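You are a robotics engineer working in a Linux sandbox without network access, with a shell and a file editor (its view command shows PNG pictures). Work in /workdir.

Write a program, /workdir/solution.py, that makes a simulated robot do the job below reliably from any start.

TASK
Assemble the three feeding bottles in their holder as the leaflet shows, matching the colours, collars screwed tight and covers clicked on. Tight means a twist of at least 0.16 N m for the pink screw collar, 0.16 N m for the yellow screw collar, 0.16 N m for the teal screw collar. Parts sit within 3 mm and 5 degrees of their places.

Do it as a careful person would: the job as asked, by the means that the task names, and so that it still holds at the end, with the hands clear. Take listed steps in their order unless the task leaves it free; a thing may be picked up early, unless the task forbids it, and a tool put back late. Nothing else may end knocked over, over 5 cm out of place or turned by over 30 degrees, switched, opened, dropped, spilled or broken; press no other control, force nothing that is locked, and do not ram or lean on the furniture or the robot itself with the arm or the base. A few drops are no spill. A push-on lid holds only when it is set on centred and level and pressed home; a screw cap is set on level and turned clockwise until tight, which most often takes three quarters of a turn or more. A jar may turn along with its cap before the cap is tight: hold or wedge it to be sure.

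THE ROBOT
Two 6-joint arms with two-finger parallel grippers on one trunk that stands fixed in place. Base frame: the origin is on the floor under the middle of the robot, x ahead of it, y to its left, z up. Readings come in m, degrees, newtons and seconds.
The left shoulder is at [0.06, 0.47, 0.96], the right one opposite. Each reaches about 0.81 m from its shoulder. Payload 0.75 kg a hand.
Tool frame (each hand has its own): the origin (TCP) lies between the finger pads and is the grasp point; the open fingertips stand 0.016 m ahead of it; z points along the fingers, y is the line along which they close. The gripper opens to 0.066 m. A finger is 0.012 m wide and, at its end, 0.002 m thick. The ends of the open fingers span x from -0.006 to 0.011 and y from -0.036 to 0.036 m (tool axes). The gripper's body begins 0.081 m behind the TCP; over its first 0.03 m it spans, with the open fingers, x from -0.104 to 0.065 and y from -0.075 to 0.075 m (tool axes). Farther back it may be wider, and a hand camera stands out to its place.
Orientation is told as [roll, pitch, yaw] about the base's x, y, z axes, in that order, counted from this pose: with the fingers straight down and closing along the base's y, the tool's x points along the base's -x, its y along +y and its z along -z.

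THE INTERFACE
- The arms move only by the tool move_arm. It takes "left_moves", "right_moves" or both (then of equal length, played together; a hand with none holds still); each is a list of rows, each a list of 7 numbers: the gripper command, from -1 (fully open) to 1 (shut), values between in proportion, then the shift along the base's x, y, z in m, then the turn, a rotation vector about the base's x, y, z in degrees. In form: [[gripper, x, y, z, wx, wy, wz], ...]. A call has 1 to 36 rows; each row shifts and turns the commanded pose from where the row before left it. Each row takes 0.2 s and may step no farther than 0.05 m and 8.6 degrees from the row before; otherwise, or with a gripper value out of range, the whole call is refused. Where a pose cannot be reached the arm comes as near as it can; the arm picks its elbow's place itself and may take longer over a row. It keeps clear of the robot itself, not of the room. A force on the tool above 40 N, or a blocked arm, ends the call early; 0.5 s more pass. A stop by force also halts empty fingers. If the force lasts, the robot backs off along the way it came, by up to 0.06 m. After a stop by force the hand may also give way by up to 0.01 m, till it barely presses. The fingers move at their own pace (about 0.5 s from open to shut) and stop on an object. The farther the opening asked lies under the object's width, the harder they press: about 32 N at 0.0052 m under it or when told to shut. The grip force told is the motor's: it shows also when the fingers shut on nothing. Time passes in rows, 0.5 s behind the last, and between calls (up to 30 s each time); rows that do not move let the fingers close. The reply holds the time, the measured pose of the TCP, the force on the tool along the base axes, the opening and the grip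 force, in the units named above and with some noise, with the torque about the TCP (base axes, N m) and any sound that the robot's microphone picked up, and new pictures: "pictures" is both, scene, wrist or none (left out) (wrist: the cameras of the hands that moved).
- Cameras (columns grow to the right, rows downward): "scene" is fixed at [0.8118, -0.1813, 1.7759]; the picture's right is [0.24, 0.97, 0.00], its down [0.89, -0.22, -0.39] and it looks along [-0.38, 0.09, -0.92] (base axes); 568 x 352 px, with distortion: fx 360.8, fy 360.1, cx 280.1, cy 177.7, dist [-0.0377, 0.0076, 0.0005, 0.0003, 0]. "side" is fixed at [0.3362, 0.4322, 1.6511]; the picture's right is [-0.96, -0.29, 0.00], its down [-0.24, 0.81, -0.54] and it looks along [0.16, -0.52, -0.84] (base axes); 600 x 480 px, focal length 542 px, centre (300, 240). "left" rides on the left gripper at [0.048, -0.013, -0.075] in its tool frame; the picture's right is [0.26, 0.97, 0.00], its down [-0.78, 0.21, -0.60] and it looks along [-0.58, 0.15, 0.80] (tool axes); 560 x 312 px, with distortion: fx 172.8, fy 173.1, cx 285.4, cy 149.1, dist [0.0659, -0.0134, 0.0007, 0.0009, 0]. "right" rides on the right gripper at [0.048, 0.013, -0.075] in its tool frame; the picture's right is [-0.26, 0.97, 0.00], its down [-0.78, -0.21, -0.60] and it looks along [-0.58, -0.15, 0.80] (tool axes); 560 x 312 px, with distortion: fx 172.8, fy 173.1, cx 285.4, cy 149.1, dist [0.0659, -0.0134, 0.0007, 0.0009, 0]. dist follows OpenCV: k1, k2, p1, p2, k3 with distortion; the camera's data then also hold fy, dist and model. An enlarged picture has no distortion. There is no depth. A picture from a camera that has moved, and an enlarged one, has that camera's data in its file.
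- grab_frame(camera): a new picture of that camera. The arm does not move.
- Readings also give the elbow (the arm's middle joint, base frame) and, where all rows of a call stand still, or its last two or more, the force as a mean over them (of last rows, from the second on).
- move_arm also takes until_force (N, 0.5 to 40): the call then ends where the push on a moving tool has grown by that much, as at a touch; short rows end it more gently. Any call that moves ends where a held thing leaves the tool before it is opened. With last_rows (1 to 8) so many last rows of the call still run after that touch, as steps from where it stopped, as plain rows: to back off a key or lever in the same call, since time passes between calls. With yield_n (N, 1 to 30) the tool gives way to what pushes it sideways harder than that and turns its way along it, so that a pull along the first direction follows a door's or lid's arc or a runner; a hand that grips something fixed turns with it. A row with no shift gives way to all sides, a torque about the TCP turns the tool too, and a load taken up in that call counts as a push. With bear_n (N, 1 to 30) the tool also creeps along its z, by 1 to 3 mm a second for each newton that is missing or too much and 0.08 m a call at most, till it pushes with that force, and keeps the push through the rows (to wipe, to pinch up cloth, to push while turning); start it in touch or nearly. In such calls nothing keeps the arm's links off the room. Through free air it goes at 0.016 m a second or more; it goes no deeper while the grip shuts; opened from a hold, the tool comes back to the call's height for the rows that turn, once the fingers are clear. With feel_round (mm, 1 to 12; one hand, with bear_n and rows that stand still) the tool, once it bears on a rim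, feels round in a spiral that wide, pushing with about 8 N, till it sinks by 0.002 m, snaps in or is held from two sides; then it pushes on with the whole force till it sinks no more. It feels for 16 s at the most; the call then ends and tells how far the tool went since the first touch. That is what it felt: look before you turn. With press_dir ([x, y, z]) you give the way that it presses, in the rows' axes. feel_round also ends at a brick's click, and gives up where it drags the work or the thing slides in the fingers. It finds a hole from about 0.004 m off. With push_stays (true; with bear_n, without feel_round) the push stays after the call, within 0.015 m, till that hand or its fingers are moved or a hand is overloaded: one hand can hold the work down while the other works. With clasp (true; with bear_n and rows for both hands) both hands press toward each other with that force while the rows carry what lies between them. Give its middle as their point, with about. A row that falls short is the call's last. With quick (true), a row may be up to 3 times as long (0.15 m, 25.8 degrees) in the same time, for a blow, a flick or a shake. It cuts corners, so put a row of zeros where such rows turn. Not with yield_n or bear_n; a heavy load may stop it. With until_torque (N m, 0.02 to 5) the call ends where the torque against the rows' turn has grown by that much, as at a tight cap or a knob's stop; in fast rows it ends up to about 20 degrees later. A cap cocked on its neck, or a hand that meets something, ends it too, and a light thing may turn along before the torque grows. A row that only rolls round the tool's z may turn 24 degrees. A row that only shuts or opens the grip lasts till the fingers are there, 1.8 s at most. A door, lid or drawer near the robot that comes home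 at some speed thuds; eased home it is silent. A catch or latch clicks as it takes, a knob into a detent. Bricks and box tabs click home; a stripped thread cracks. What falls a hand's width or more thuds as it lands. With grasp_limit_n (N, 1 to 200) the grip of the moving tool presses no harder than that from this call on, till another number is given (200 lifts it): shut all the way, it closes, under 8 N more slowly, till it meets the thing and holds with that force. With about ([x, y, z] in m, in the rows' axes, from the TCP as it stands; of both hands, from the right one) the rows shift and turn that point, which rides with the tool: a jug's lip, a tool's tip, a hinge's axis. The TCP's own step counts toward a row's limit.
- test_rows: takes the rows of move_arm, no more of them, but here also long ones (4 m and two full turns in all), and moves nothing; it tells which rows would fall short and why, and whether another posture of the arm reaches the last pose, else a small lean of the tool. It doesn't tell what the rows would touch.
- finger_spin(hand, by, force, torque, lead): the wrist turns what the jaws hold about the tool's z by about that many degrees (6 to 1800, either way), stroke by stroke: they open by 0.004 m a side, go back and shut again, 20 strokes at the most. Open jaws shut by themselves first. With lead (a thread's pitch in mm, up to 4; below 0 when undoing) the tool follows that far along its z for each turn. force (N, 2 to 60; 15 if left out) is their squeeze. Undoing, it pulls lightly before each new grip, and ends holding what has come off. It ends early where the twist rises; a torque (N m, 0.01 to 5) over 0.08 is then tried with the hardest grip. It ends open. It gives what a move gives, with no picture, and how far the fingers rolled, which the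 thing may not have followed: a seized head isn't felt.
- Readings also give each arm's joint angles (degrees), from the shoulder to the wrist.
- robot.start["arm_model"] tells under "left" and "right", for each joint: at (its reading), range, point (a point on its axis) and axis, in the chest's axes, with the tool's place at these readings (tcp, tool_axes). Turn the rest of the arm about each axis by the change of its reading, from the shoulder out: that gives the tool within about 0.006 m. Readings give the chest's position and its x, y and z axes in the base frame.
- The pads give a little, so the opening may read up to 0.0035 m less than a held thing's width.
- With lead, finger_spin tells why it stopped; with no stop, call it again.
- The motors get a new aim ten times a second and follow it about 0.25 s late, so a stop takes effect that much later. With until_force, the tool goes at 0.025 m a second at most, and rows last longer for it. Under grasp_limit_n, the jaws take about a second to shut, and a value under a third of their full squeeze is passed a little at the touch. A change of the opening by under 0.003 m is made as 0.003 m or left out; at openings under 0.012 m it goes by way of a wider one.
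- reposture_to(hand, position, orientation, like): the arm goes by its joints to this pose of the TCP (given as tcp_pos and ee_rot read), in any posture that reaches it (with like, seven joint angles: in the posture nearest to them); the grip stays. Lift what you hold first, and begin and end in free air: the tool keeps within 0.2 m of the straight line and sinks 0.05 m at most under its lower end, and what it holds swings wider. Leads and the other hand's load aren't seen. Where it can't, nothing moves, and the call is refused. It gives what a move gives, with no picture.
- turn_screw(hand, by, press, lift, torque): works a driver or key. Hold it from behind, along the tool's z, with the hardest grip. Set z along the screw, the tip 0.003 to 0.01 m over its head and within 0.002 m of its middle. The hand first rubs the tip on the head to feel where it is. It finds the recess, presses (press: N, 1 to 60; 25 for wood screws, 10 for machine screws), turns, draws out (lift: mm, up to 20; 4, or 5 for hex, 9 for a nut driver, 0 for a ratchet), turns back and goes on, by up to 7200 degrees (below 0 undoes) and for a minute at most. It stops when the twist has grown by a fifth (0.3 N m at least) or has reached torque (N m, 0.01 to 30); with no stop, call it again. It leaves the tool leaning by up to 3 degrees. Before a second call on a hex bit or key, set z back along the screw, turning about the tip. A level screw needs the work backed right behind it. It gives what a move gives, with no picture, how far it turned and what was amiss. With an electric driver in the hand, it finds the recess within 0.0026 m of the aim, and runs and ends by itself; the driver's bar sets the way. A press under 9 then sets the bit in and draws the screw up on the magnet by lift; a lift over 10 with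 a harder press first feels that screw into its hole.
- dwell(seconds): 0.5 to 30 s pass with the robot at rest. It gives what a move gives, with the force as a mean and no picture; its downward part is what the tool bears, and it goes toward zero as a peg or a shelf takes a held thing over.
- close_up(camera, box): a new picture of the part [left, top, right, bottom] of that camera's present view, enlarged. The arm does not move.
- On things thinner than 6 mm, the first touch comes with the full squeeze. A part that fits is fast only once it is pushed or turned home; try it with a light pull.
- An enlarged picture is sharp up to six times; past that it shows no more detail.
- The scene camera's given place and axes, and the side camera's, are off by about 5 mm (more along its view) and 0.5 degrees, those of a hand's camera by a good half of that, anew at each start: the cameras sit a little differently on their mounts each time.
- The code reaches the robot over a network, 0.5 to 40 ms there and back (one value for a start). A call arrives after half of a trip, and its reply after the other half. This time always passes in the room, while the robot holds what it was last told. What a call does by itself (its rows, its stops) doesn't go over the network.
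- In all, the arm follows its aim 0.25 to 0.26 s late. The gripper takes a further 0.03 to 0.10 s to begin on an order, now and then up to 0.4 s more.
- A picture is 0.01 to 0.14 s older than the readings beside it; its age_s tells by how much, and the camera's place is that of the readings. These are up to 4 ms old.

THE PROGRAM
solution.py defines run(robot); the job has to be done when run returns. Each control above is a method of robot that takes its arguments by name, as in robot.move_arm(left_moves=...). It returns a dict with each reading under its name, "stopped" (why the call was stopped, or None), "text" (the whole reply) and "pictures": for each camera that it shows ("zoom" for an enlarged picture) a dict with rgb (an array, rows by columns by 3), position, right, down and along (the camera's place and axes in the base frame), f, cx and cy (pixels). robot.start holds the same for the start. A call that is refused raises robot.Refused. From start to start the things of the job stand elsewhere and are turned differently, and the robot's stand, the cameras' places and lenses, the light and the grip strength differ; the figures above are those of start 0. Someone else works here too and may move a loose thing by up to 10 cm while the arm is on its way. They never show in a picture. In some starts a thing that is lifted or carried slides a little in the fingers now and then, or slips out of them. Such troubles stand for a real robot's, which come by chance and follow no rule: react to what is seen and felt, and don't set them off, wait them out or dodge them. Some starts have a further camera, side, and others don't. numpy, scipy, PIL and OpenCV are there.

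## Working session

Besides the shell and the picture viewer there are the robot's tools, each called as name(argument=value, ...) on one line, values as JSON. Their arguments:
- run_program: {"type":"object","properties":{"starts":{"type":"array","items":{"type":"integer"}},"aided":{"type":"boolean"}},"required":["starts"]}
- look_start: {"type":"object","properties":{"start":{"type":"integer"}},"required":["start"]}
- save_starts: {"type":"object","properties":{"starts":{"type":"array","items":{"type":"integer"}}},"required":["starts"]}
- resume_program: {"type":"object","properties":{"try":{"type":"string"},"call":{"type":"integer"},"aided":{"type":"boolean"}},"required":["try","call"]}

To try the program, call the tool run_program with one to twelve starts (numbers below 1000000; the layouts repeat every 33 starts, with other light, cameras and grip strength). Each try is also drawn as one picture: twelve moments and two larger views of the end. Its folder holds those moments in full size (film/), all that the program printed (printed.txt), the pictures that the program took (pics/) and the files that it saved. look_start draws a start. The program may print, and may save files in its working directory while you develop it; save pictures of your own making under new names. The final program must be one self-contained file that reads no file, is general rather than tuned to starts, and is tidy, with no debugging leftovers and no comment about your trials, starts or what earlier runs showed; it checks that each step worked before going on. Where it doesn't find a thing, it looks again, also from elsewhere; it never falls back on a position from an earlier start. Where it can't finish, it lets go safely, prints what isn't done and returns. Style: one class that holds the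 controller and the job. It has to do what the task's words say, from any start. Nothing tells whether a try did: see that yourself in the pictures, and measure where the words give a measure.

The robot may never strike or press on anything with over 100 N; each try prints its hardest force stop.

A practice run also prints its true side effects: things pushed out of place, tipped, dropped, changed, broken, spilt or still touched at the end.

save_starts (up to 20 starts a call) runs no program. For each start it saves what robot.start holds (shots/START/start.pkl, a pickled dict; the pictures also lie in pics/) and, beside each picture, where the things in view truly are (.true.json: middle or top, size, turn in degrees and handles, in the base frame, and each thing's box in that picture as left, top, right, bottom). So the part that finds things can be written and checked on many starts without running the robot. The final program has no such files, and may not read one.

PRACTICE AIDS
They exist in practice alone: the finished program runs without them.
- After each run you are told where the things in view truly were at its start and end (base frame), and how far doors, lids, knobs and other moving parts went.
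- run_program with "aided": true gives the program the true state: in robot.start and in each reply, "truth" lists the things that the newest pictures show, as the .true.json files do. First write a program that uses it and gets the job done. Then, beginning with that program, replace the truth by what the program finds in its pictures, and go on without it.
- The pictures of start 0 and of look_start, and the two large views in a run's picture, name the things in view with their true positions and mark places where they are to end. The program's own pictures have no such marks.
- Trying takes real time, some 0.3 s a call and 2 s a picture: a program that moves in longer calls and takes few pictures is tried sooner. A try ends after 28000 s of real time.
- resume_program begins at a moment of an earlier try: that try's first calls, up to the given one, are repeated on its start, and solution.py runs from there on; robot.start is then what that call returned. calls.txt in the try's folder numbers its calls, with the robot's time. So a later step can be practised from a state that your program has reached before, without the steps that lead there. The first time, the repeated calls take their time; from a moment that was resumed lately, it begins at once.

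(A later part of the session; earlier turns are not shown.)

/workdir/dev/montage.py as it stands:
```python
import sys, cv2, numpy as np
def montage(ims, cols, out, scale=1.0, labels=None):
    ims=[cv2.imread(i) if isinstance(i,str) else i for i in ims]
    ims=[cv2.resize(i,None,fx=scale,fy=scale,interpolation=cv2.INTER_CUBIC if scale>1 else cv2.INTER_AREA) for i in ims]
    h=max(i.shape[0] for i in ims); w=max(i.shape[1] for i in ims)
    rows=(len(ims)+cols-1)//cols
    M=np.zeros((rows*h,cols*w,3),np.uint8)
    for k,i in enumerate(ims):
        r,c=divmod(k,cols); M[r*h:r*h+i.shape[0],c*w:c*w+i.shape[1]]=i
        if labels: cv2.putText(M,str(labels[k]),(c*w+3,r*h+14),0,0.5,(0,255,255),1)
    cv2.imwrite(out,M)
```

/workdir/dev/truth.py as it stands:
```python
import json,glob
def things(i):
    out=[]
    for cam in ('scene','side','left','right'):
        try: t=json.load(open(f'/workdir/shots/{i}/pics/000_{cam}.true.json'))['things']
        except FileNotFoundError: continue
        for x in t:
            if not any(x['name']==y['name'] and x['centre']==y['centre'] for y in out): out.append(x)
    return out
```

```bash
cd /workdir/dev; cat > plotlay.py <<'E'
from truth import *
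import numpy as np, cv2, pickle
from montage import montage
ims=[]
S=500
def P(x,y): return (int((0.62-y)*S*0.9),int((0.9-x)*S*0.9))
for i in range(33):
    im=np.full((310,570,3),255,np.uint8)
    T=things(i)
    for t in T:
        n=t['name']; c=t['centre']
        col={'pink':(200,100,255),'yellow':(0,200,220),'teal':(160,160,0),'blue':(255,80,0),'silicone':(100,100,100),'bottle':(0,0,0)}[n.split()[0]]
        if 'board' in n:
            cv2.rectangle(im,P(c[0]-.16,c[1]-.35),P(c[0]+.16,c[1]+.35),col,1)
        elif 'holder' in n:
            cv2.rectangle(im,P(c[0]-.042,c[1]-.122),P(c[0]+.042,c[1]+.122),col,1)
        else:
            cv2.circle(im,P(*c[:2]),int(t['size'][0]/2*S*.9),col,-1 if t['tilt']<2 else 2)
            cv2.putText(im,n.split()[-1][:3]+(str(t['tilt']) if t['tilt']>1 else ''),tuple(np.add(P(*c[:2]),(-10,-12))),0,0.35,(0,0,0),1)
    ims.append(im)
montage(ims[:18],3,'v/m1.png',labels=range(18))
montage(ims[18:],3,'v/m2.png',labels=range(18,33))
E
python3 plotlay.py; python3 -c "
from truth import *
import pickle,numpy as np
for i in range(33):
    s=pickle.load(open(f'../shots/{i}/start.pkl','rb'))
    h=[t for t in things(i) if t['name'].startswith('bottle')][0]
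    p=s['pictures']
    print(i,h['name'][7:11],h['centre'],h['yaw'],'sc',p['scene']['position'].round(2),round(p['scene']['f']),'side',p['side']['position'].round(2) if 'side' in p else None,'L',np.round(s['left_tcp_pos'],2),'R',np.round(s['right_tcp_pos'],2),s['chest position'], p['left']['f'])
" | cut -c1-200; grep -o '"name": "bottle holder[^}]*}' ../shots/1/pics/000_scene.true.json
```

```text
0 work [0.535, -0.095, 0.767] -90.0 sc [ 0.81 -0.18  1.78] 361 side [0.34 0.43 1.65] L [0.35 0.07 1.  ] R [ 0.31 -0.18  1.08] [-0.0, 0.0, 0.96] 172.8
1 hold [0.46, -0.095, 0.768] -90.0 sc [-0.02 -0.46  2.15] 457 side [ 0.76 -0.59  1.69] L [0.34 0.08 1.  ] R [ 0.36 -0.21  1.01] [-0.0, 0.0001, 0.9598] 172.8
2 hold [0.46, 0.055, 0.768] -90.0 sc [ 0.33 -0.05  2.21] 425 side [-0.03  0.82  1.38] L [0.37 0.4  1.03] R [0.35 0.   0.97] [-0.0001, -0.0001, 0.9599] 172.8
3 hold [0.46, -0.045, 0.768] -90.0 sc [-0.01 -0.05  2.11] 457 side [0.87 0.22 1.65] L [0.34 0.11 1.01] R [ 0.37 -0.19  0.99] [0.0, -0.0002, 0.9599] 172.8
4 work [0.535, -0.095, 0.767] -90.0 sc [ 0.15 -0.04  1.93] 457 side [-0.01 -0.61  1.78] L [0.35 0.07 0.97] R [ 0.29 -0.75  1.08] [0.0, -0.0, 0.96] 172.8
5 hold [0.46, -0.095, 0.768] -90.0 sc [ 0.72 -0.11  2.28] 454 side [-0.15 -1.22  2.17] L [0.33 0.13 1.04] R [ 0.31 -0.17  1.05] [0.0, 0.0001, 0.9599] 172.8
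6 work [0.435, -0.045, 0.767] -90.0 sc [ 0.12 -0.3   2.11] 430 side [ 0.2  -0.82  1.35] L [0.33 0.13 1.05] R [ 0.32 -0.16  1.1 ] [0.0001, 0.0, 0.96] 172.8
7 work [0.585, -0.045, 0.767] -90.0 sc [ 0.33 -0.35  1.91] 308 side [ 0.44 -0.92  1.63] L [0.33 0.12 1.01] R [ 0.33 -0.71  1.06] [-0.0001, -0.0, 0.96] 172.8
8 work [0.485, -0.045, 0.767] -90.0 sc [ 0.77 -0.15  1.75] 340 side [-0.01 -0.68  1.93] L [0.34 0.1  1.01] R [ 0.35 -0.23  1.05] [-0.0001, -0.0, 0.9599] 172.8
9 hold [0.56, -0.095, 0.768] -90.0 sc [ 0.26 -0.32  1.94] 394 side [ 0.83 -0.7   1.72] L [0.28 0.06 1.05] R [ 0.43 -0.3   1.02] [-0.0003, 0.0, 0.9601] 172.8
10 hold [0.46, -0.045, 0.768] -90.0 sc [ 0.16 -0.31  1.82] 335 side [ 0.93 -0.47  1.59] L [0.27 0.12 1.07] R [ 0.34 -0.1   1.03] [-0.0001, 0.0002, 0.9601] 172.8
11 hold [0.51, 0.005, 0.768] -90.0 sc [ 0.7  -0.08  1.78] 365 side [-0.2  -0.74  1.64] L [0.34 0.24 1.1 ] R [ 0.34 -0.11  1.  ] [0.0, -0.0, 0.9602] 172.8
12 hold [0.51, -0.045, 0.768] -90.0 sc [0.66 0.19 1.77] 353 side [ 0.13 -0.74  1.46] L [0.33 0.12 1.03] R [ 0.37 -0.2   1.  ] [-0.0001, 0.0, 0.9601] 172.8
13 hold [0.56, -0.045, 0.768] -90.0 sc [0.31 0.05 1.87] 322 side [ 0.28 -0.77  1.49] L [0.36 0.21 1.02] R [ 0.33 -0.14  1.01] [0.0, 0.0, 0.9599] 172.8
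14 hold [0.51, -0.045, 0.768] -90.0 sc [ 0.05 -0.17  2.14] 457 side [ 0.67 -0.54  1.65] L [0.32 0.16 1.04] R [ 0.34 -0.11  1.  ] [0.0003, -0.0001, 0.96] 172.8
15 work [0.485, 0.005, 0.767] -90.0 sc [0.07 0.15 1.78] 386 side [ 0.09 -0.98  2.24] L [0.32 0.14 1.03] R [ 0.39 -0.23  1.01] [0.0001, -0.0, 0.96] 172.8
16 work [0.435, 0.005, 0.767] -90.0 sc [0.6  0.02 2.17] 457 side [-0.41  0.8   2.18] L [0.33 0.13 1.03] R [ 0.31 -0.16  1.08] [0.0001, 0.0001, 0.96] 172.8
17 work [0.485, 0.055, 0.767] -90.0 sc [ 0.24 -0.23  1.78] 364 side [0.76 0.6  1.53] L [0.32 0.16 1.03] R [ 0.28 -0.08  1.08] [-0.0001, 0.0002, 0.9601] 172.8
18 work [0.585, -0.045, 0.767] -90.0 sc [ 0.34 -0.12  1.83] 350 side [ 0.3  -0.77  1.41] L [0.32 0.15 1.05] R [ 0.31 -0.17  1.1 ] [-0.0001, 0.0001, 0.96] 172.8
19 hold [0.46, 0.055, 0.768] -90.0 sc [0.19 0.03 1.81] 424 side [-0.16  0.87  2.26] L [0.4  0.34 1.08] R [ 0.28 -0.07  1.05] [-0.0, -0.0, 0.9599] 172.8
20 work [0.485, 0.005, 0.767] -90.0 sc [ 0.67 -0.15  1.86] 355 side [ 0.24 -1.02  1.69] L [0.34 0.11 1.  ] R [ 0.28 -0.09  1.06] [0.0001, 0.0002, 0.9599] 172.8
21 work [0.435, 0.005, 0.767] -90.0 sc [0.07 0.18 2.18] 457 side [ 0.85 -0.51  1.49] L [0.38 0.18 1.02] R [ 0.32 -0.15  1.04] [0.0003, -0.0001, 0.9599] 172.8
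22 work [0.435, -0.095, 0.767] -90.0 sc [ 0.18 -0.45  1.82] 342 side [0.73 0.4  1.57] L [0.35 0.04 0.99] R [ 0.35 -0.23  1.08] [-0.0, 0.0001, 0.96] 172.8
23 hold [0.51, -0.045, 0.768] -90.0 sc [0.45 0.07 1.88] 366 side [ 0.29 -0.8   1.49] L [0.28 0.06 1.04] R [ 0.42 -0.28  1.03] [-0.0, 0.0001, 0.96] 172.8
24 hold [0.46, -0.095, 0.768] -90.0 sc [ 0.01 -0.37  2.16] 457 side [0.76 0.54 1.59] L [0.32 0.15 1.04] R [ 0.31 -0.17  1.07] [-0.0, 0.0002, 0.96] 172.8
25 hold [0.46, 0.055, 0.768] -90.0 sc [0.59 0.1  1.87] 412 side [-0.51  1.    2.14] L [0.33 0.26 1.09] R [ 0.29 -0.    1.04] [-0.0002, -0.0, 0.9601] 172.8
26 hold [0.51, 0.055, 0.768] -90.0 sc [0.7  0.03 1.79] 362 side [ 0.23 -0.96  1.57] L [0.36 0.21 1.03] R [ 0.35 -0.05  1.01] [0.0, 0.0001, 0.9598] 172.8
27 hold [0.51, 0.005, 0.768] -90.0 sc [ 0.43 -0.09  1.84] 306 side [-0.26 -0.7   2.27] L [0.31 0.18 1.07] R [ 0.34 -0.1   1.01] [0.0002, 0.0002, 0.9598] 172.8
28 hold [0.51, 0.055, 0.768] -90.0 sc [ 0.53 -0.24  1.78] 343 side [-0.23 -0.89  2.11] L [0.27 0.11 1.08] R [ 0.34 -0.1   1.01] [-0.0, 0.0002, 0.9599] 172.8
29 hold [0.51, -0.045, 0.768] -90.0 sc [0.28 0.27 1.8 ] 339 side [0.33 0.74 1.41] L [0.29 0.05 1.06] R [ 0.41 -0.25  1.03] [0.0001, 0.0002, 0.9601] 172.8
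30 hold [0.46, 0.055, 0.768] -90.0 sc [0.67 0.06 2.15] 457 side [0.3  0.73 1.52] L [0.26 0.13 1.08] R [ 0.33 -0.13  1.06] [0.0001, 0.0002, 0.96] 172.8
31 work [0.485, -0.095, 0.767] -90.0 sc [ 0.55 -0.42  1.75] 321 side [-0.38  0.89  1.98] L [0.35 0.07 0.97] R [ 0.35 -0.24  0.99] [-0.0001, 0.0001, 0.9602] 172.8
32 hold [0.46, 0.055, 0.768] -90.0 sc [ 0.6  -0.24  1.75] 311 side [0.3  0.77 1.44] L [0.32 0.16 1.04] R [ 0.33 -0.11  0.99] [-0.0001, 0.0001, 0.96] 172.8
"name": "bottle holder", "centre": [0.46, -0.095, 0.768], "size": [0.244, 0.084, 0.032], "yaw": -90.0, "tilt": 0, "foot_top_z": [0.752, 0.784], "box": [244, 158, 310, 209]}
```

View /workdir/dev/v/m1.png

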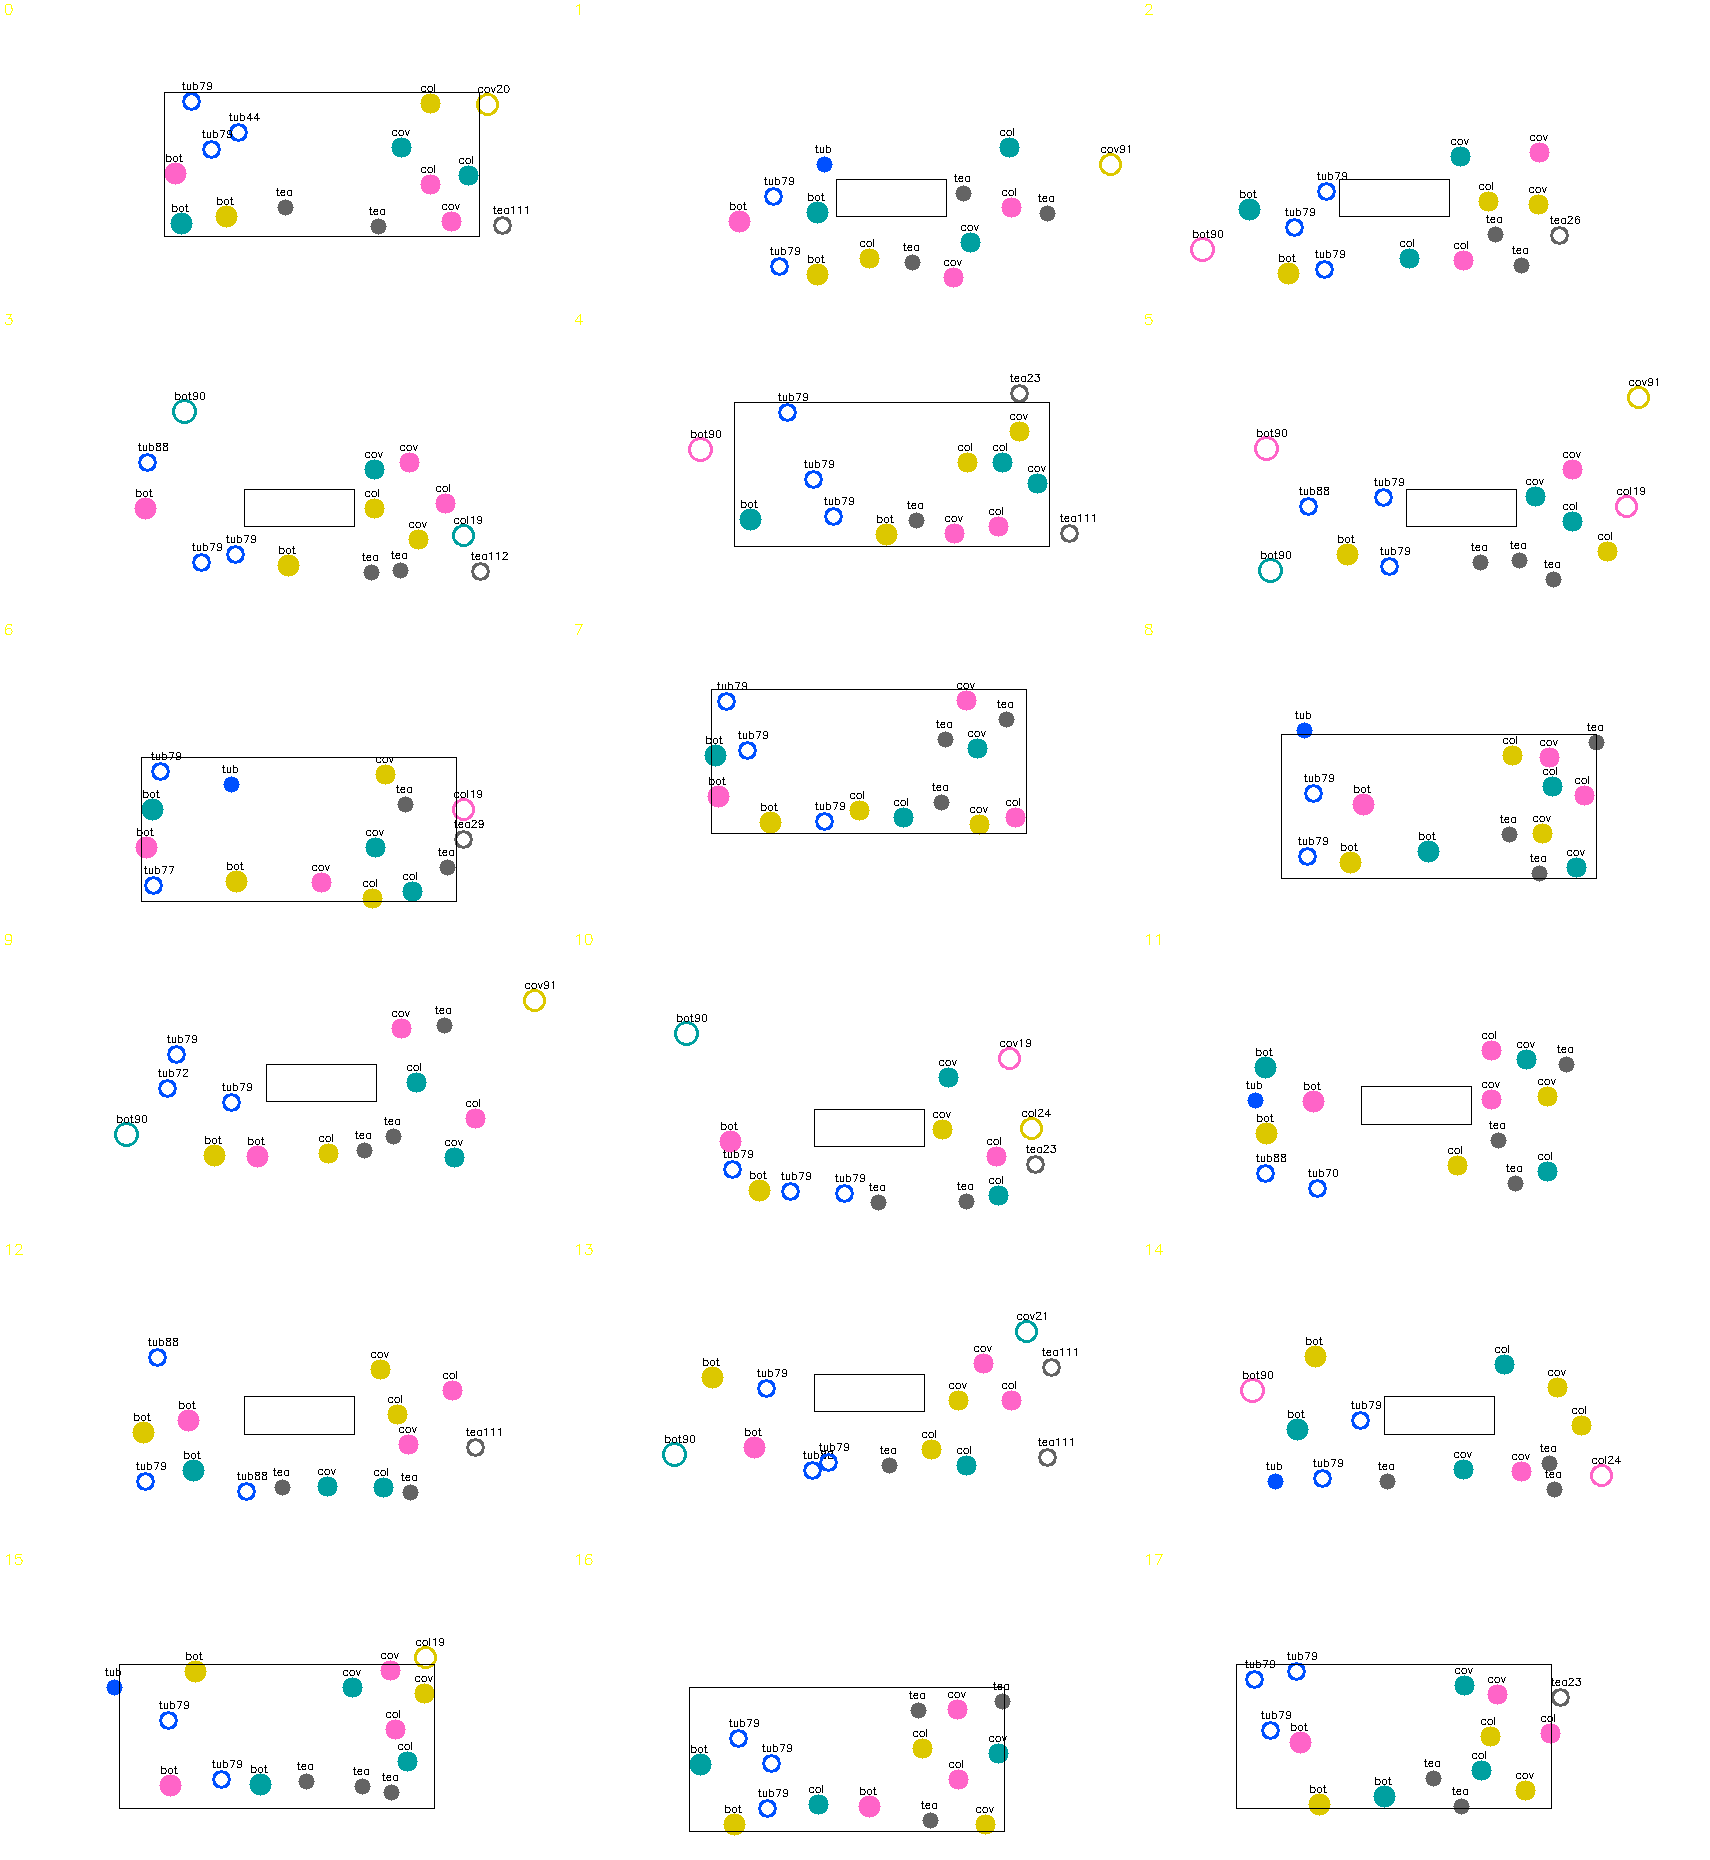

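```bash
cd /workdir; cat > solution.py <<'E'
def run(robot):
    print([m for m in dir(robot) if not m.startswith('_')])
    r=robot.close_up(camera='scene', box=[160,0,340,100])
    print(r['text']); print({k:v for k,v in r['pictures']['zoom'].items() if k!='rgb'}, r['pictures']['zoom']['rgb'].shape)
    for b in ([165,0,260,50],[245,0,340,50],[165,45,260,100],[245,45,340,100],[235,115,345,175],[100,125,170,170],[165,95,255,140],[340,95,430,160],[340,150,460,215]):
        r=robot.close_up(camera='scene', box=b)
        print({k:v for k,v in r['pictures']['zoom'].items() if k!='rgb'}, r['pictures']['zoom']['rgb'].shape, r.get('time_s'))
    r=robot.grab_frame(camera='left'); print(r['text'], r.keys())
    print(r.get('truth'))
E
```

```text
(no output)
```

run_program(starts=[4], aided=true)

```text
start 4: the program ran to its end; ended at 0 s after 11 calls; force stops 0; side effects: none; picture: runs/003_start4/film.png
truly, at the start (base frame, m): pink feeding bottle middle [0.589, 0.331, 0.765], turned 175.0 degrees; blue vent tube middle [0.442, 0.034, 0.764], turned 109.0 degrees; silicone teat middle [0.715, -0.379, 0.767], turned -31.0 degrees; yellow feeding bottle middle [0.402, -0.083, 0.805], turned -169.0 degrees; blue vent tube middle [0.672, 0.136, 0.764], turned 10.0 degrees; silicone teat middle [0.433, -0.149, 0.773], turned -11.0 degrees; teal feeding bottle middle [0.434, 0.218, 0.805], turned -124.0 degrees; blue vent tube middle [0.523, 0.079, 0.764], turned 24.0 degrees; silicone teat middle [0.403, -0.491, 0.751], turned -145.0 degrees; pink screw collar middle [0.418, -0.332, 0.763], turned -80.0 degrees; pink teat cover middle [0.403, -0.234, 0.776], turned -127.0 degrees; yellow screw collar middle [0.56, -0.263, 0.763], turned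 -90.0 degrees; yellow teat cover middle [0.631, -0.378, 0.776], turned -61.0 degrees; teal screw collar middle [0.56, -0.34, 0.763], turned -90.0 degrees; teal teat cover middle [0.514, -0.418, 0.776], turned -85.0 degrees; bottle work board middle [0.535, -0.095, 0.767], turned -90.0 degrees
truly, at the end (base frame, m): pink feeding bottle middle [0.589, 0.331, 0.765], turned 175.0 degrees; blue vent tube middle [0.442, 0.034, 0.764], turned 109.0 degrees; silicone teat middle [0.715, -0.379, 0.767], turned -31.0 degrees; yellow feeding bottle middle [0.402, -0.083, 0.805], turned -169.0 degrees; blue vent tube middle [0.672, 0.136, 0.764], turned 10.0 degrees; silicone teat middle [0.433, -0.149, 0.773], turned -11.0 degrees; teal feeding bottle middle [0.434, 0.218, 0.805], turned -124.0 degrees; blue vent tube middle [0.523, 0.079, 0.764], turned 24.0 degrees; silicone teat middle [0.403, -0.491, 0.751], turned -145.0 degrees; pink screw collar middle [0.418, -0.332, 0.763], turned -80.0 degrees; pink teat cover middle [0.403, -0.234, 0.776], turned -127.0 degrees; yellow screw collar middle [0.56, -0.263, 0.763], turned -90.0 degrees; yellow teat cover middle [0.631, -0.378, 0.776], turned -61.0 degrees; teal screw collar middle [0.56, -0.34, 0.763], turned -90.0 degrees; teal teat cover middle [0.514, -0.418, 0.776], turned -85.0 degrees; bottle work board middle [0.535, -0.095, 0.767], turned -90.0 degrees
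53.0, 'age_s': 0.044} (351, 568, 3) None
taken dict_keys(['stopped', 'text', 'taken', 'truth', 'pictures'])
[{'name': 'pink feeding bottle', 'centre': [0.589, 0.331, 0.765], 'size': [0.05, 0.05, 0.106], 'yaw': 175.0, 'tilt': 90, 'foot_top_z': [0.737, 0.793]}, {'name': 'blue vent tube', 'centre': [0.442, 0.034, 0.764], 'size': [0.037, 0.037, 0.087], 'yaw': 109.0, 'tilt': 79, 'foot_top_z': [0.735, 0.793]}, {'name': 'silicone teat', 'centre': [0.715, -0.379, 0.767], 'size': [0.037, 0.037, 0.043], 'yaw': -31.0, 'tilt': 23, 'foot_top_z': [0.737, 0.797]}, {'name': 'yellow feeding bottle', 'centre': [0.402, -0.083, 0.805], 'size': [0.05, 0.05, 0.106], 'yaw': -169.0, 'tilt': 0, 'foot_top_z': [0.752, 0.858]}, {'name': 'blue vent tube', 'centre': [0.672, 0.136, 0.764], 'size': [0.037, 0.037, 0.087], 'yaw': 10.0, 'tilt': 79, 'foot_top_z': [0.734, 0.794]}, {'name': 'silicone teat', 'centre': [0.433, -0.149, 0.773], 'size': [0.037, 0.037, 0.043], 'yaw': -11.0, 'tilt': 0, 'foot_top_z': [0.752, 0.795]}, {'name': 'teal feeding bottle', 'centre': [0.434, 0.218, 0.805], 'size': [0.05, 0.05, 0.106], 'yaw': -124.0, 'tilt': 0, 'foot_top_z': [0.752, 0.858]}, {'name': 'blue vent tube', 'centre': [0.523, 0.079, 0.764], 'size': [0.037, 0.037, 0.087], 'yaw': 24.0, 'tilt': 79, 'foot_top_z': [0.731, 0.797]}, {'name': 'silicone teat', 'centre': [0.403, -0.491, 0.751], 'size': [0.037, 0.037, 0.043], 'yaw': -145.0, 'tilt': 111, 'foot_top_z': [0.72, 0.783]}, {'name': 'pink screw collar', 'centre': [0.418, -0.332, 0.763], 'size': [0.048, 0.048, 0.023], 'yaw': -80.0, 'tilt': 0, 'foot_top_z': [0.752, 0.775]}, {'name': 'pink teat cover', 'centre': [0.403, -0.234, 0.776], 'size': [0.046, 0.046, 0.047], 'yaw': -127.0, 'tilt': 0, 'foot_top_z': [0.752, 0.799]}, {'name': 'yellow screw collar', 'centre': [0.56,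 -0.263, 0.763], 'size': [0.048, 0.048, 0.023], 'yaw': -90.0, 'tilt': 0, 'foot_top_z': [0.752, 0.775]}, {'name': 'yellow teat cover', 'centre': [0.631, -0.378, 0.776], 'size': [0.046, 0.046, 0.047], 'yaw': -61.0, 'tilt': 0, 'foot_top_z': [0.752, 0.799]}, {'name': 'teal screw collar', 'centre': [0.56, -0.34, 0.763], 'size': [0.048, 0.048, 0.023], 'yaw': -90.0, 'tilt': 0, 'foot_top_z': [0.752, 0.775]}, {'name': 'teal teat cover', 'centre': [0.514, -0.418, 0.776], 'size': [0.046, 0.046, 0.047], 'yaw': -85.0, 'tilt': 0, 'foot_top_z': [0.752, 0.799]}, {'name': 'bottle work board', 'centre': [0.535, -0.095, 0.767], 'size': [0.7, 0.32, 0.054], 'yaw': -90.0, 'tilt': 0, 'foot_top_z': [0.74, 0.794]}]
```

```bash
cd /workdir; ls runs/003_start4 runs/003_start4/*/; head -c 2500 runs/003_start4/printed.txt; cat runs/003_start4/calls.txt; cd dev; python3 -c "
from montage import *
import glob
f=sorted(glob.glob('../runs/003_start4/pics/*zoom.png')); print(f)
montage(f[1:5],2,'v/m1.png',1.6)
montage(f[5:11],2,'v/m2.png',1.5)
"
```

```text
runs/003_start4:
calls.txt
film
film.png
pics
printed.txt
solution.py

runs/003_start4/film/:
00_0s.png
01_0s.png
02_0s.png
03_0s.png
04_0s.png
05_0s.png
06_0s.png
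07_0s.png
08_0s.png
09_0s.png
10_0s.png
11_0s.png

runs/003_start4/pics/:
000_left.json
000_left.png
000_right.json
000_right.png
000_scene.json
000_scene.png
000_side.json
000_side.png
001_zoom.json
001_zoom.png
002_zoom.json
002_zoom.png
003_zoom.json
003_zoom.png
004_zoom.json
004_zoom.png
005_zoom.json
005_zoom.png
006_zoom.json
006_zoom.png
007_zoom.json
007_zoom.png
008_zoom.json
008_zoom.png
009_zoom.json
009_zoom.png
010_zoom.json
010_zoom.png
011_left.json
011_left.png
['Refused', 'start']
3.13 times; it has an f, cx and cy of its own
{'position': array([ 0.1469, -0.0367,  1.9312]), 'right': array([-0.0799, -0.9968,  0.    ]), 'down': array([-0.9595,  0.0769, -0.2709]), 'along': array([ 0.27  , -0.0217, -0.9626]), 'f': 1430.4, 'cx': 379.2, 'cy': 572.6, 'age_s': 0.043} (351, 568, 3)
{'position': array([ 0.1469, -0.0367,  1.9312]), 'right': array([-0.0799, -0.9968,  0.    ]), 'down': array([-0.9595,  0.0769, -0.2709]), 'along': array([ 0.27  , -0.0217, -0.9626]), 'f': 2706.9, 'cx': 687.6, 'cy': 1083.6, 'age_s': 0.053} (351, 568, 3) None
{'position': array([ 0.1469, -0.0367,  1.9312]), 'right': array([-0.0799, -0.9968,  0.    ]), 'down': array([-0.9595,  0.0769, -0.2709]), 'along': array([ 0.27  , -0.0217, -0.9626]), 'f': 2714.0, 'cx': 209.8, 'cy': 1086.5, 'age_s': 0.03} (351, 568, 3) None
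{'position': array([ 0.1469, -0.0367,  1.9312]), 'right': array([-0.0799, -0.9968,  0.    ]), 'down': array([-0.9595,  0.0769, -0.2709]), 'along': array([ 0.27  , -0.0217, -0.9626]), 'f': 2711.6, 'cx': 687.3, 'cy': 803.6, 'age_s': 0.04} (351, 568, 3) None
{'position': array([ 0.1469, -0.0367,  1.9312]), 'right': array([-0.0799, -0.9968,  0.    ]), 'down': array([-0.9595,  0.0769, -0.2709]), 'along': array([ 0.27  , -0.0217, -0.9626]), 'f': 2721.1, 'cx': 209.9, 'cy': 804.8, 'age_s': 0.027} (351, 568, 3) None
{'position': array([ 0.1469, -0.0367,  1.9312]), 'right': array([-0.0799, -0.9968,  0.    ]), 'down': array([-0.9595,  0.0769, -0.2709]), 'along': array([ 0.27  , -0.0217, -0.9626]), 'f': 2355.6, 'cx': 232.7, 'cy': 344.8, 'age_s': 0.037} (351, 568, 3) None
{'position': array([ 0.1469, -0.0367,  1.9312]), 'right': array([-0.0799, -0.9968,  0.    ]), 'down': array([-0.9595,  0.0769, -0.2709]), 'along': array([ 0.27  , -0.0217, -0.9626]), 'f': 3526.1, 'cx': 1409.4, 'cy': 410.6, 'age_s': 0.037} (351, 568, 3) None
{'position': array([ 0.1469, -0.0367,  1.9312]), 'right': array([-0.0799, -0.9968,  0.    ]), 'down': array([-0.9595,  0.0769, -0.2709]), 'along': array([ 0.27  , -0.0217, -0.9626]), 'f': 2868.7, 'cx': 725.5, 'cy': 555.2, 'age_s': 0.024} (351, 568, 3) None
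{'position': array([ 0.1469, -0.0367,  1.9312]), 'right': array([-0.0799, -0.9968,  0.    ]), 'down': array([-0.9595,  0.0769, -0.2709]), 'along': array([ 0.27  , -0.0217, -0.9626]), 'f': 2444.6, 'cx': -279.6, 'cy': 445.7, 'age_s': 0.034} (351, 568, 3) None
{'position': array([ 0.1469, -0.0367,  1.9312]), 'right': array([-0.0799, -0.9968,  0.    ]), 'down': array([-0.9595,  0.071 0.0 s close_up
2 0.1 s close_up
3 0.1 s close_up
4 0.1 s close_up
5 0.1 s close_up
6 0.1 s close_up
7 0.1 s close_up
8 0.1 s close_up
9 0.1 s close_up
10 0.1 s close_up
11 0.1 s grab_frame
['../runs/003_start4/pics/001_zoom.png', '../runs/003_start4/pics/002_zoom.png', '../runs/003_start4/pics/003_zoom.png', '../runs/003_start4/pics/004_zoom.png', '../runs/003_start4/pics/005_zoom.png', '../runs/003_start4/pics/006_zoom.png', '../runs/003_start4/pics/007_zoom.png', '../runs/003_start4/pics/008_zoom.png', '../runs/003_start4/pics/009_zoom.png', '../runs/003_start4/pics/010_zoom.png']
```

View /workdir/dev/v/m1.png

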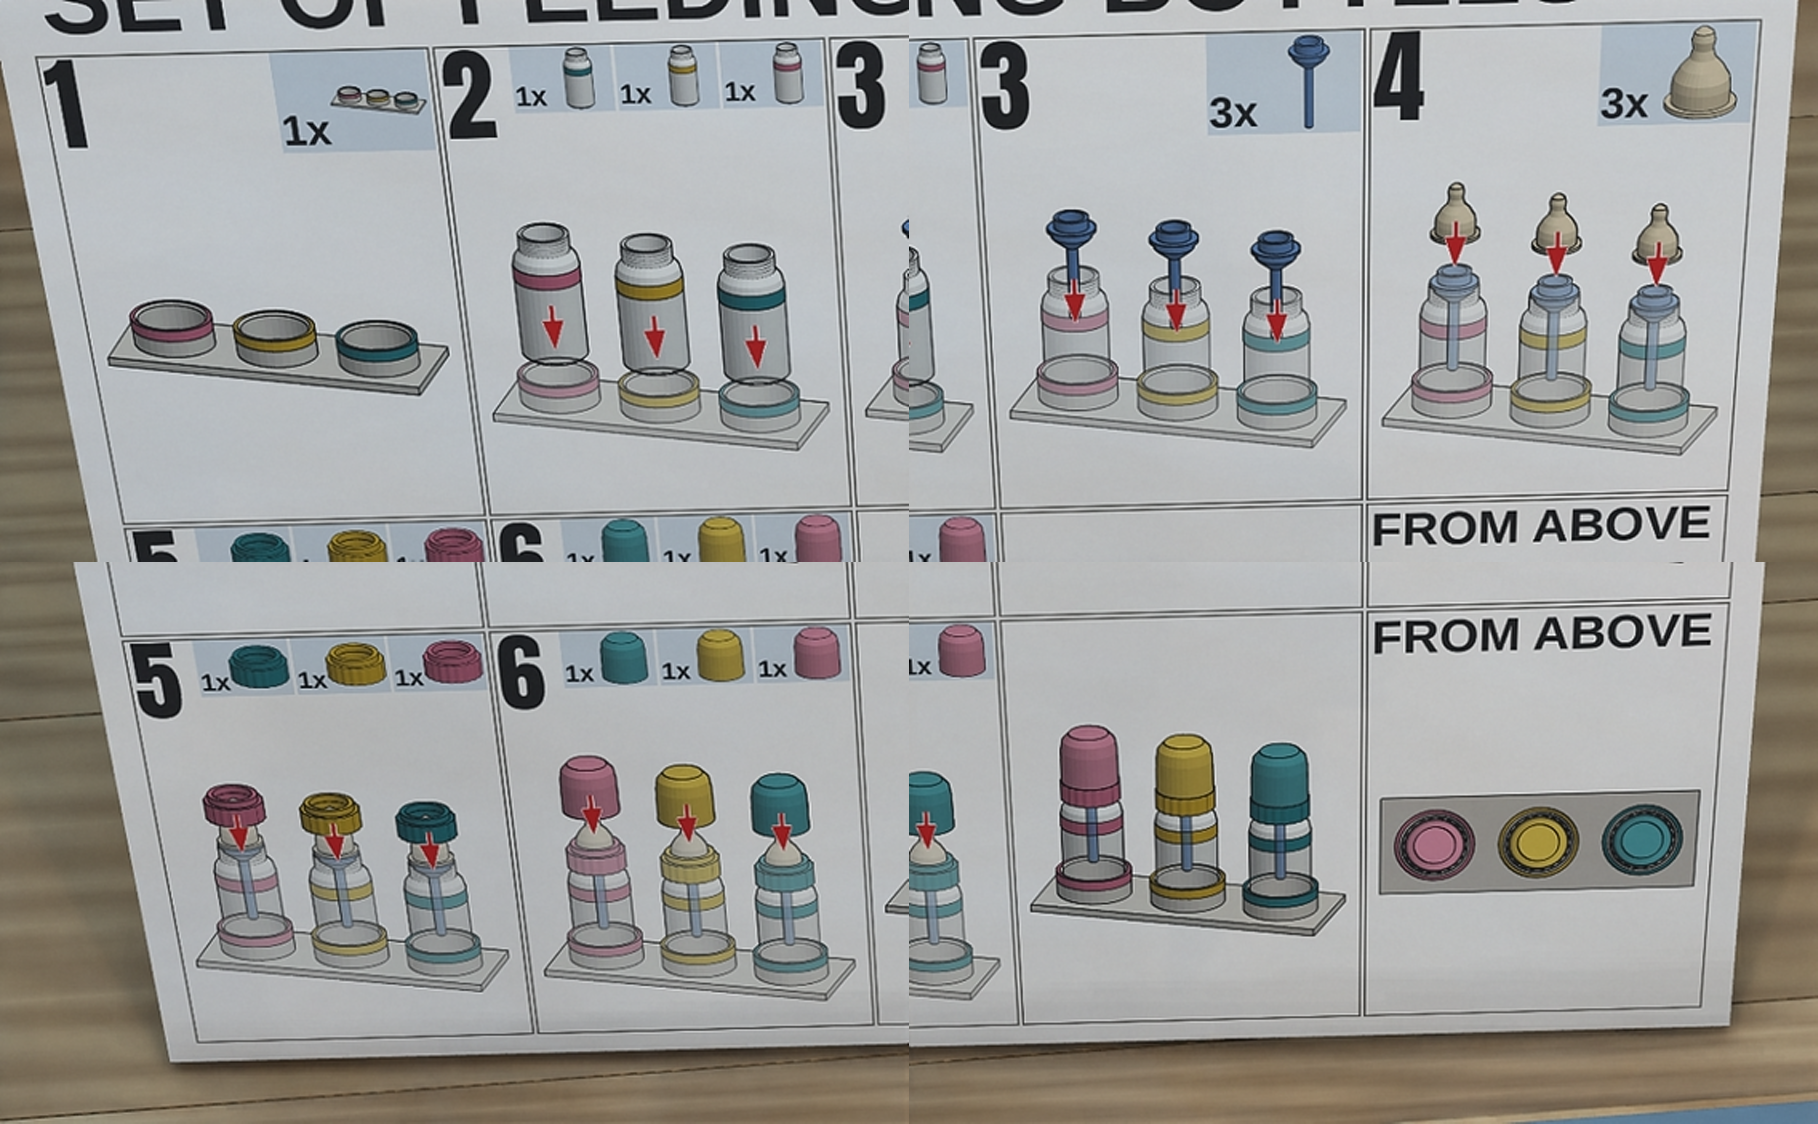

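View /workdir/dev/v/m2.png

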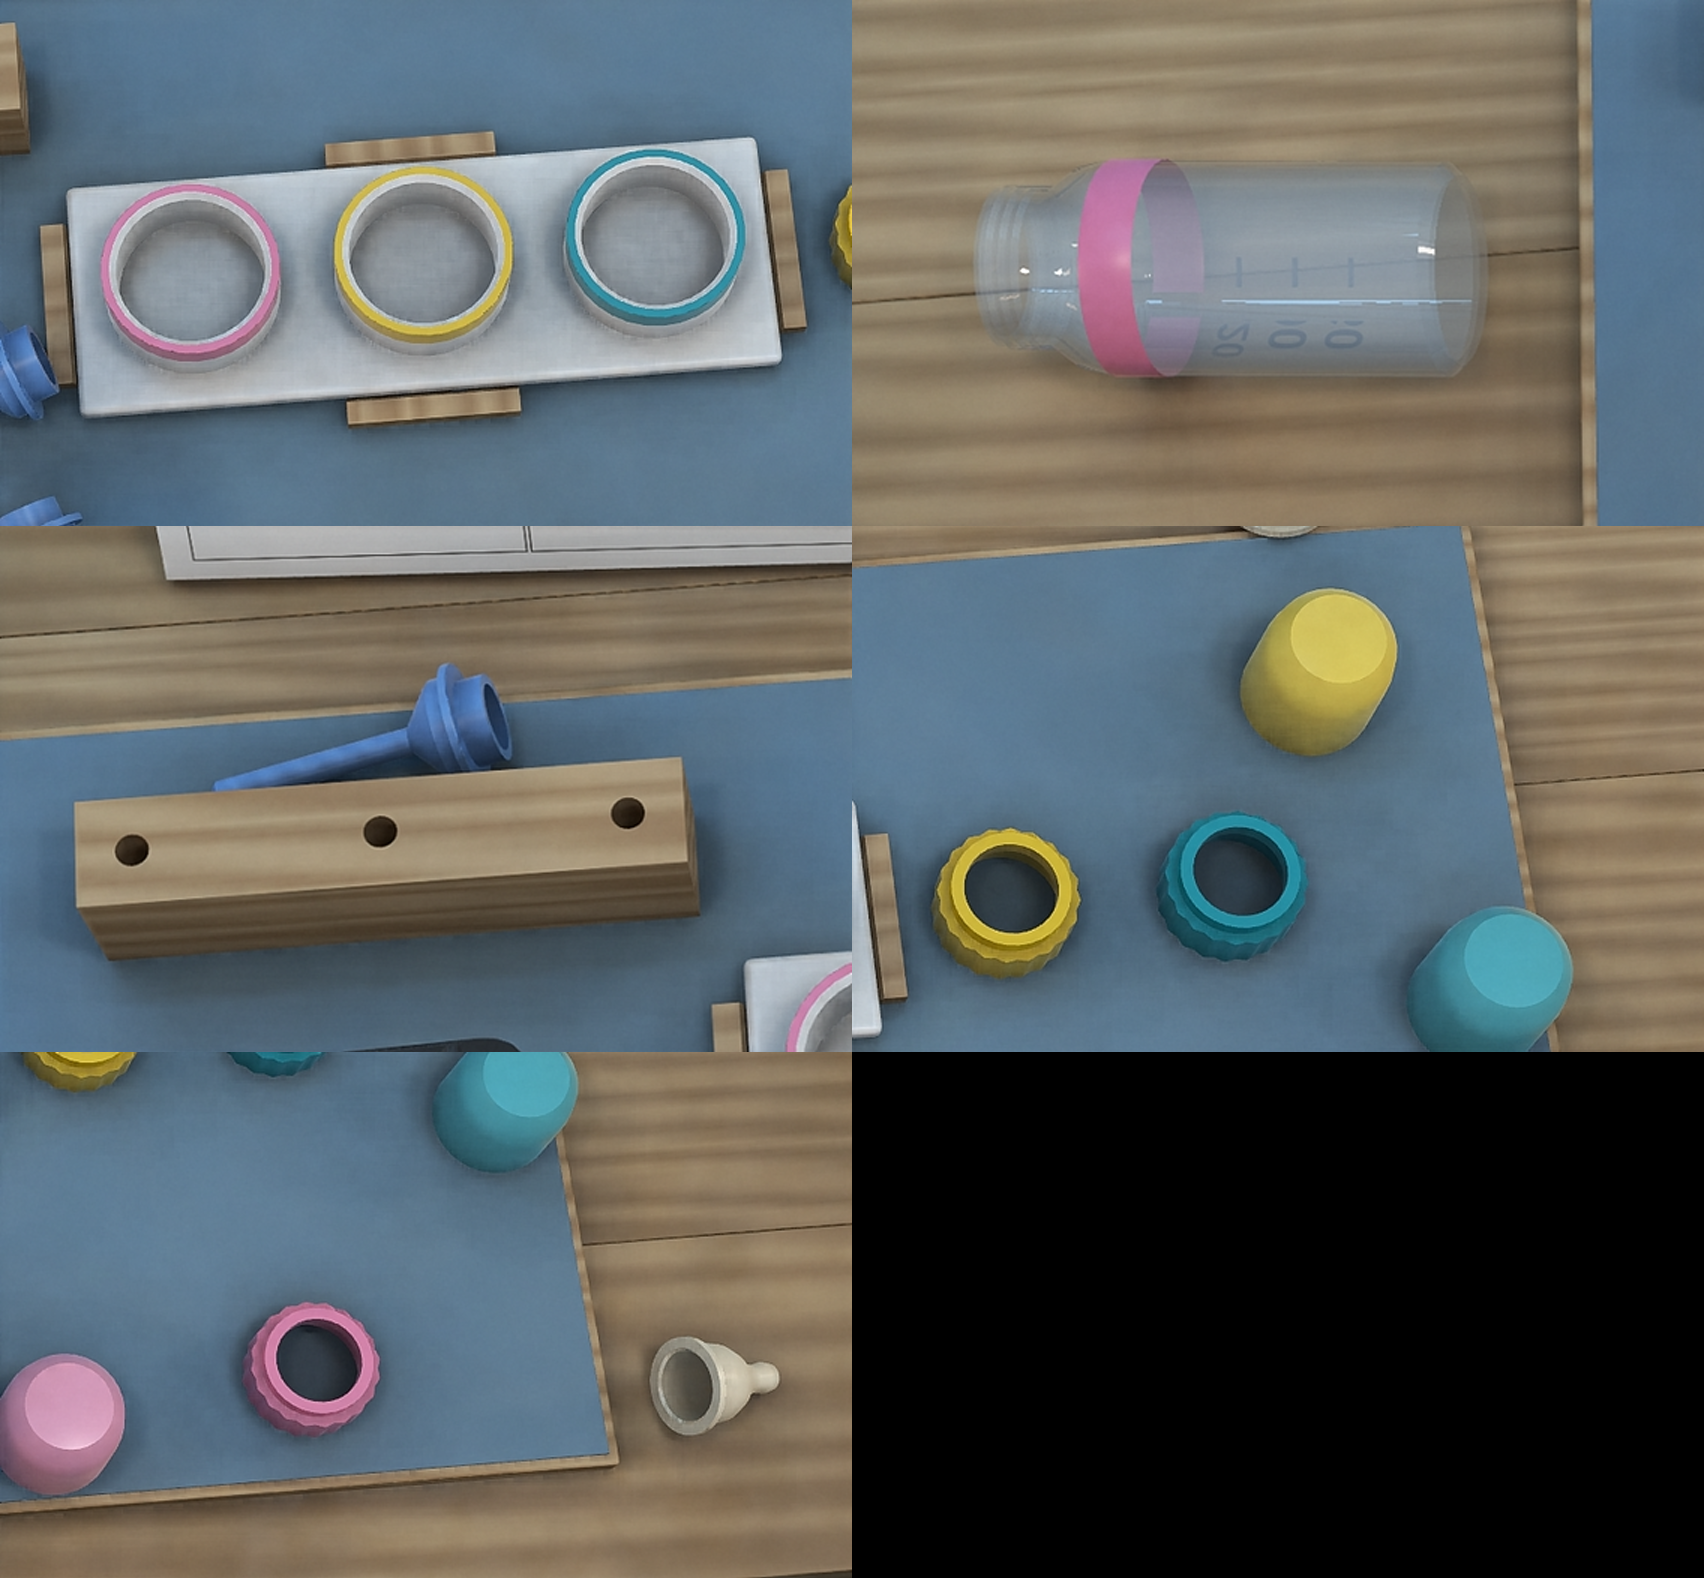

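```bash
cd /workdir; cat > dev/kin.py <<'E'
import numpy as np
from scipy.spatial.transform import Rotation as Rot
R0=np.diag([-1.,1.,-1.])
SH={'left':np.array([0.06,0.47,0.96]),'right':np.array([0.06,-0.47,0.96])}
def Rx(a): c,s=np.cos(a),np.sin(a); return np.array([[1,0,0],[0,c,-s],[0,s,c]])
def Ry(a): c,s=np.cos(a),np.sin(a); return np.array([[c,0,s],[0,1,0],[-s,0,c]])
def Rz(a): c,s=np.cos(a),np.sin(a); return np.array([[c,-s,0],[s,c,0],[0,0,1]])
def rv(v): return Rot.from_rotvec(v).as_matrix()
def logr(R): return Rot.from_matrix(R).as_rotvec()
def read_R(e): return Rot.from_euler('xyz',e,degrees=True).as_matrix()@R0
def read_e(R): return Rot.from_matrix(R@R0).as_euler('xyz',degrees=True)
def q6(hand,j):
    s=-1 if hand=='left' else 1
    j=np.radians(j); return np.array([s*j[0],j[1],j[3],s*j[4],j[5],s*j[6]])
def fk(hand,q,full=False):
    R1=Rz(q[0]); R2=R1@Ry(q[1]); e=SH[hand]+R2@[0.06,0,0.3]
    R3=R2@Ry(q[2]); w=e+R3@[0,0,0.3]
    R4=R3@Rz(q[3]); R5=R4@Ry(q[4]); R6=R5@Rz(q[5])
    p=w+R6@[0,0,0.2]
    if full: return p,R6,[SH[hand],SH[hand],e,w,w,w],[R1[:,2],R2[:,1],R3[:,1],R4[:,2],R5[:,1],R6[:,2]]
    return p,R6
LO=np.radians([-175,-104,2,-175,-105,-175]); HI=np.radians([175,70,178,175,126,175])
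def ik(hand,p,R):
    w=p-0.2*R[:,2]-SH[hand]; q1=np.arctan2(w[1],w[0]); r=np.hypot(w[0],w[1]); d=np.linalg.norm(w)
    a=np.hypot(.06,.3); off=np.arctan2(.06,.3)
    c=(d*d-a*a-.09)/(2*a*.3)
    if abs(c)>1: return None
    b=np.arccos(c); q2=np.arctan2(r,w[2])-np.arctan2(.3*np.sin(b),a+.3*np.cos(b))-off; q3=b+off
    M=(Rz(q1)@Ry(q2+q3)).T@R
    return np.array([q1,q2,q3,np.arctan2(M[1,2],M[0,2]),np.arccos(np.clip(M[2,2],-1,1)),np.arctan2(M[2,1],-M[2,0])])
def tool(az,t,roll=0):
    return Rz(np.radians(az))@Ry(np.radians(180-t))@Rz(np.radians(roll))
E
cd dev; python3 -c "
from kin import *
import pickle
np.set_printoptions(precision=4,suppress=True)
for i in (0,4,7,19):
  s=pickle.load(open(f'../shots/{i}/start.pkl','rb'))
  for h in ('left','right'):
    q=q6(h,s['arm_model'][h]['at']); p,R=fk(h,q)
    Rr=read_R(s[h+'_ee_rot']); pc=s['pictures'][h]; Rc=np.c_[pc['right'],pc['down'],pc['along']]
    print(i,h,(p-s[h+'_tcp_pos'])*1e3,np.degrees(logr(R@Rr.T)),np.degrees(ik(h,p,R)-q), Rr.T@(pc['position']-s[h+'_tcp_pos']))
print(Rr.T@Rc)
"
cat > ../solution.py <<'E'
import sys, os, time
sys.path.insert(0,'/workdir/dev')
print(os.getcwd(), os.path.exists('/workdir/dev/kin.py'), os.cpu_count())
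from kin import *
def run(robot):
    np.set_printoptions(precision=4,suppress=True)
    def show(tag,r):
        print(tag,r['time_s'],r['left_tcp_pos'],r['left_ee_rot'],r['left_ft_force'],r['left_moment'],r['left_finger_gap'],r['stopped'],round(time.time()-t0,1))
    t0=time.time()
    show('start',robot.start)
    for k in range(3):
        r=robot.move_arm(left_moves=[[-1,0,0,0,0,0,0]]); show('zero',r)
    print(r['text']); print(r.keys())
    r=robot.move_arm(left_moves=[[-1,0.02,0.02,0,0,0,0]]*5); show('+.1,.1',r)
    for k in range(2):
        r=robot.move_arm(left_moves=[[-1,0,0,0,0,0,0]]); show('zero',r)
    for ax in range(3):
      for d in [0.001]*6+[-0.001]*10:
        row=[-1,0,0,0,0,0,0]; row[1+ax]=d
        r=robot.move_arm(left_moves=[row]); show(f'{ax} {d}',r)
    r=robot.move_arm(left_moves=[[-1,0,0,0,0,0,0]]*36); show('long',r)
    r=robot.move_arm(left_moves=[[1,0,0,0,0,0,0]],pictures='wrist'); show('shut',r)
    print(robot.test_rows(left_moves=[[1,0.3,-0.1,0,0,0,0]]))
E
```

```text
0 left [ 0.1812 -0.5864 -0.5241] [ 0.0292  0.0275 -0.0369] [ 0. -0.  0.  0.  0.  0.] [ 0.0471 -0.0129 -0.0743]
0 right [ 0.1143  0.3795 -0.2784] [0.0267 0.0288 0.0162] [-0. -0. -0. -0.  0. -0.] [ 0.0486  0.0141 -0.0744]
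4 left [ 0.2319 -0.2068 -0.6156] [ 0.051   0.0331 -0.0826] [ 0. -0.  0.  0.  0.  0.] [ 0.0491 -0.0123 -0.0743]
4 right [ 0.1507 -0.2652 -0.3837] [-0.0182  0.014   0.0918] [-0.  0. -0. -0.  0. -0.] [ 0.049   0.0115 -0.0742]
7 left [ 0.0523 -0.2095 -0.1621] [-0.0282  0.0175 -0.074 ] [ 0. -0.  0.  0.  0.  0.] [ 0.0491 -0.0121 -0.0745]
7 right [ 0.1511 -0.2723 -0.3571] [0.0293 0.0331 0.0692] [-0. -0.  0. -0. -0.  0.] [ 0.0489  0.0118 -0.0744]
19 left [ 0.228  -0.0903 -0.3989] [ 0.0233  0.0677 -0.0491] [ 0. -0.  0.  0.  0.  0.] [ 0.0493 -0.0125 -0.0741]
19 right [ 0.2545  0.408  -0.4071] [-0.0446  0.0045  0.0419] [ 0. -0.  0.  0.  0.  0.] [ 0.0483  0.0116 -0.0745]
[[-0.2562 -0.7753 -0.5774]
 [ 0.9667 -0.2051 -0.1534]
 [ 0.0005 -0.5974  0.8019]]
```

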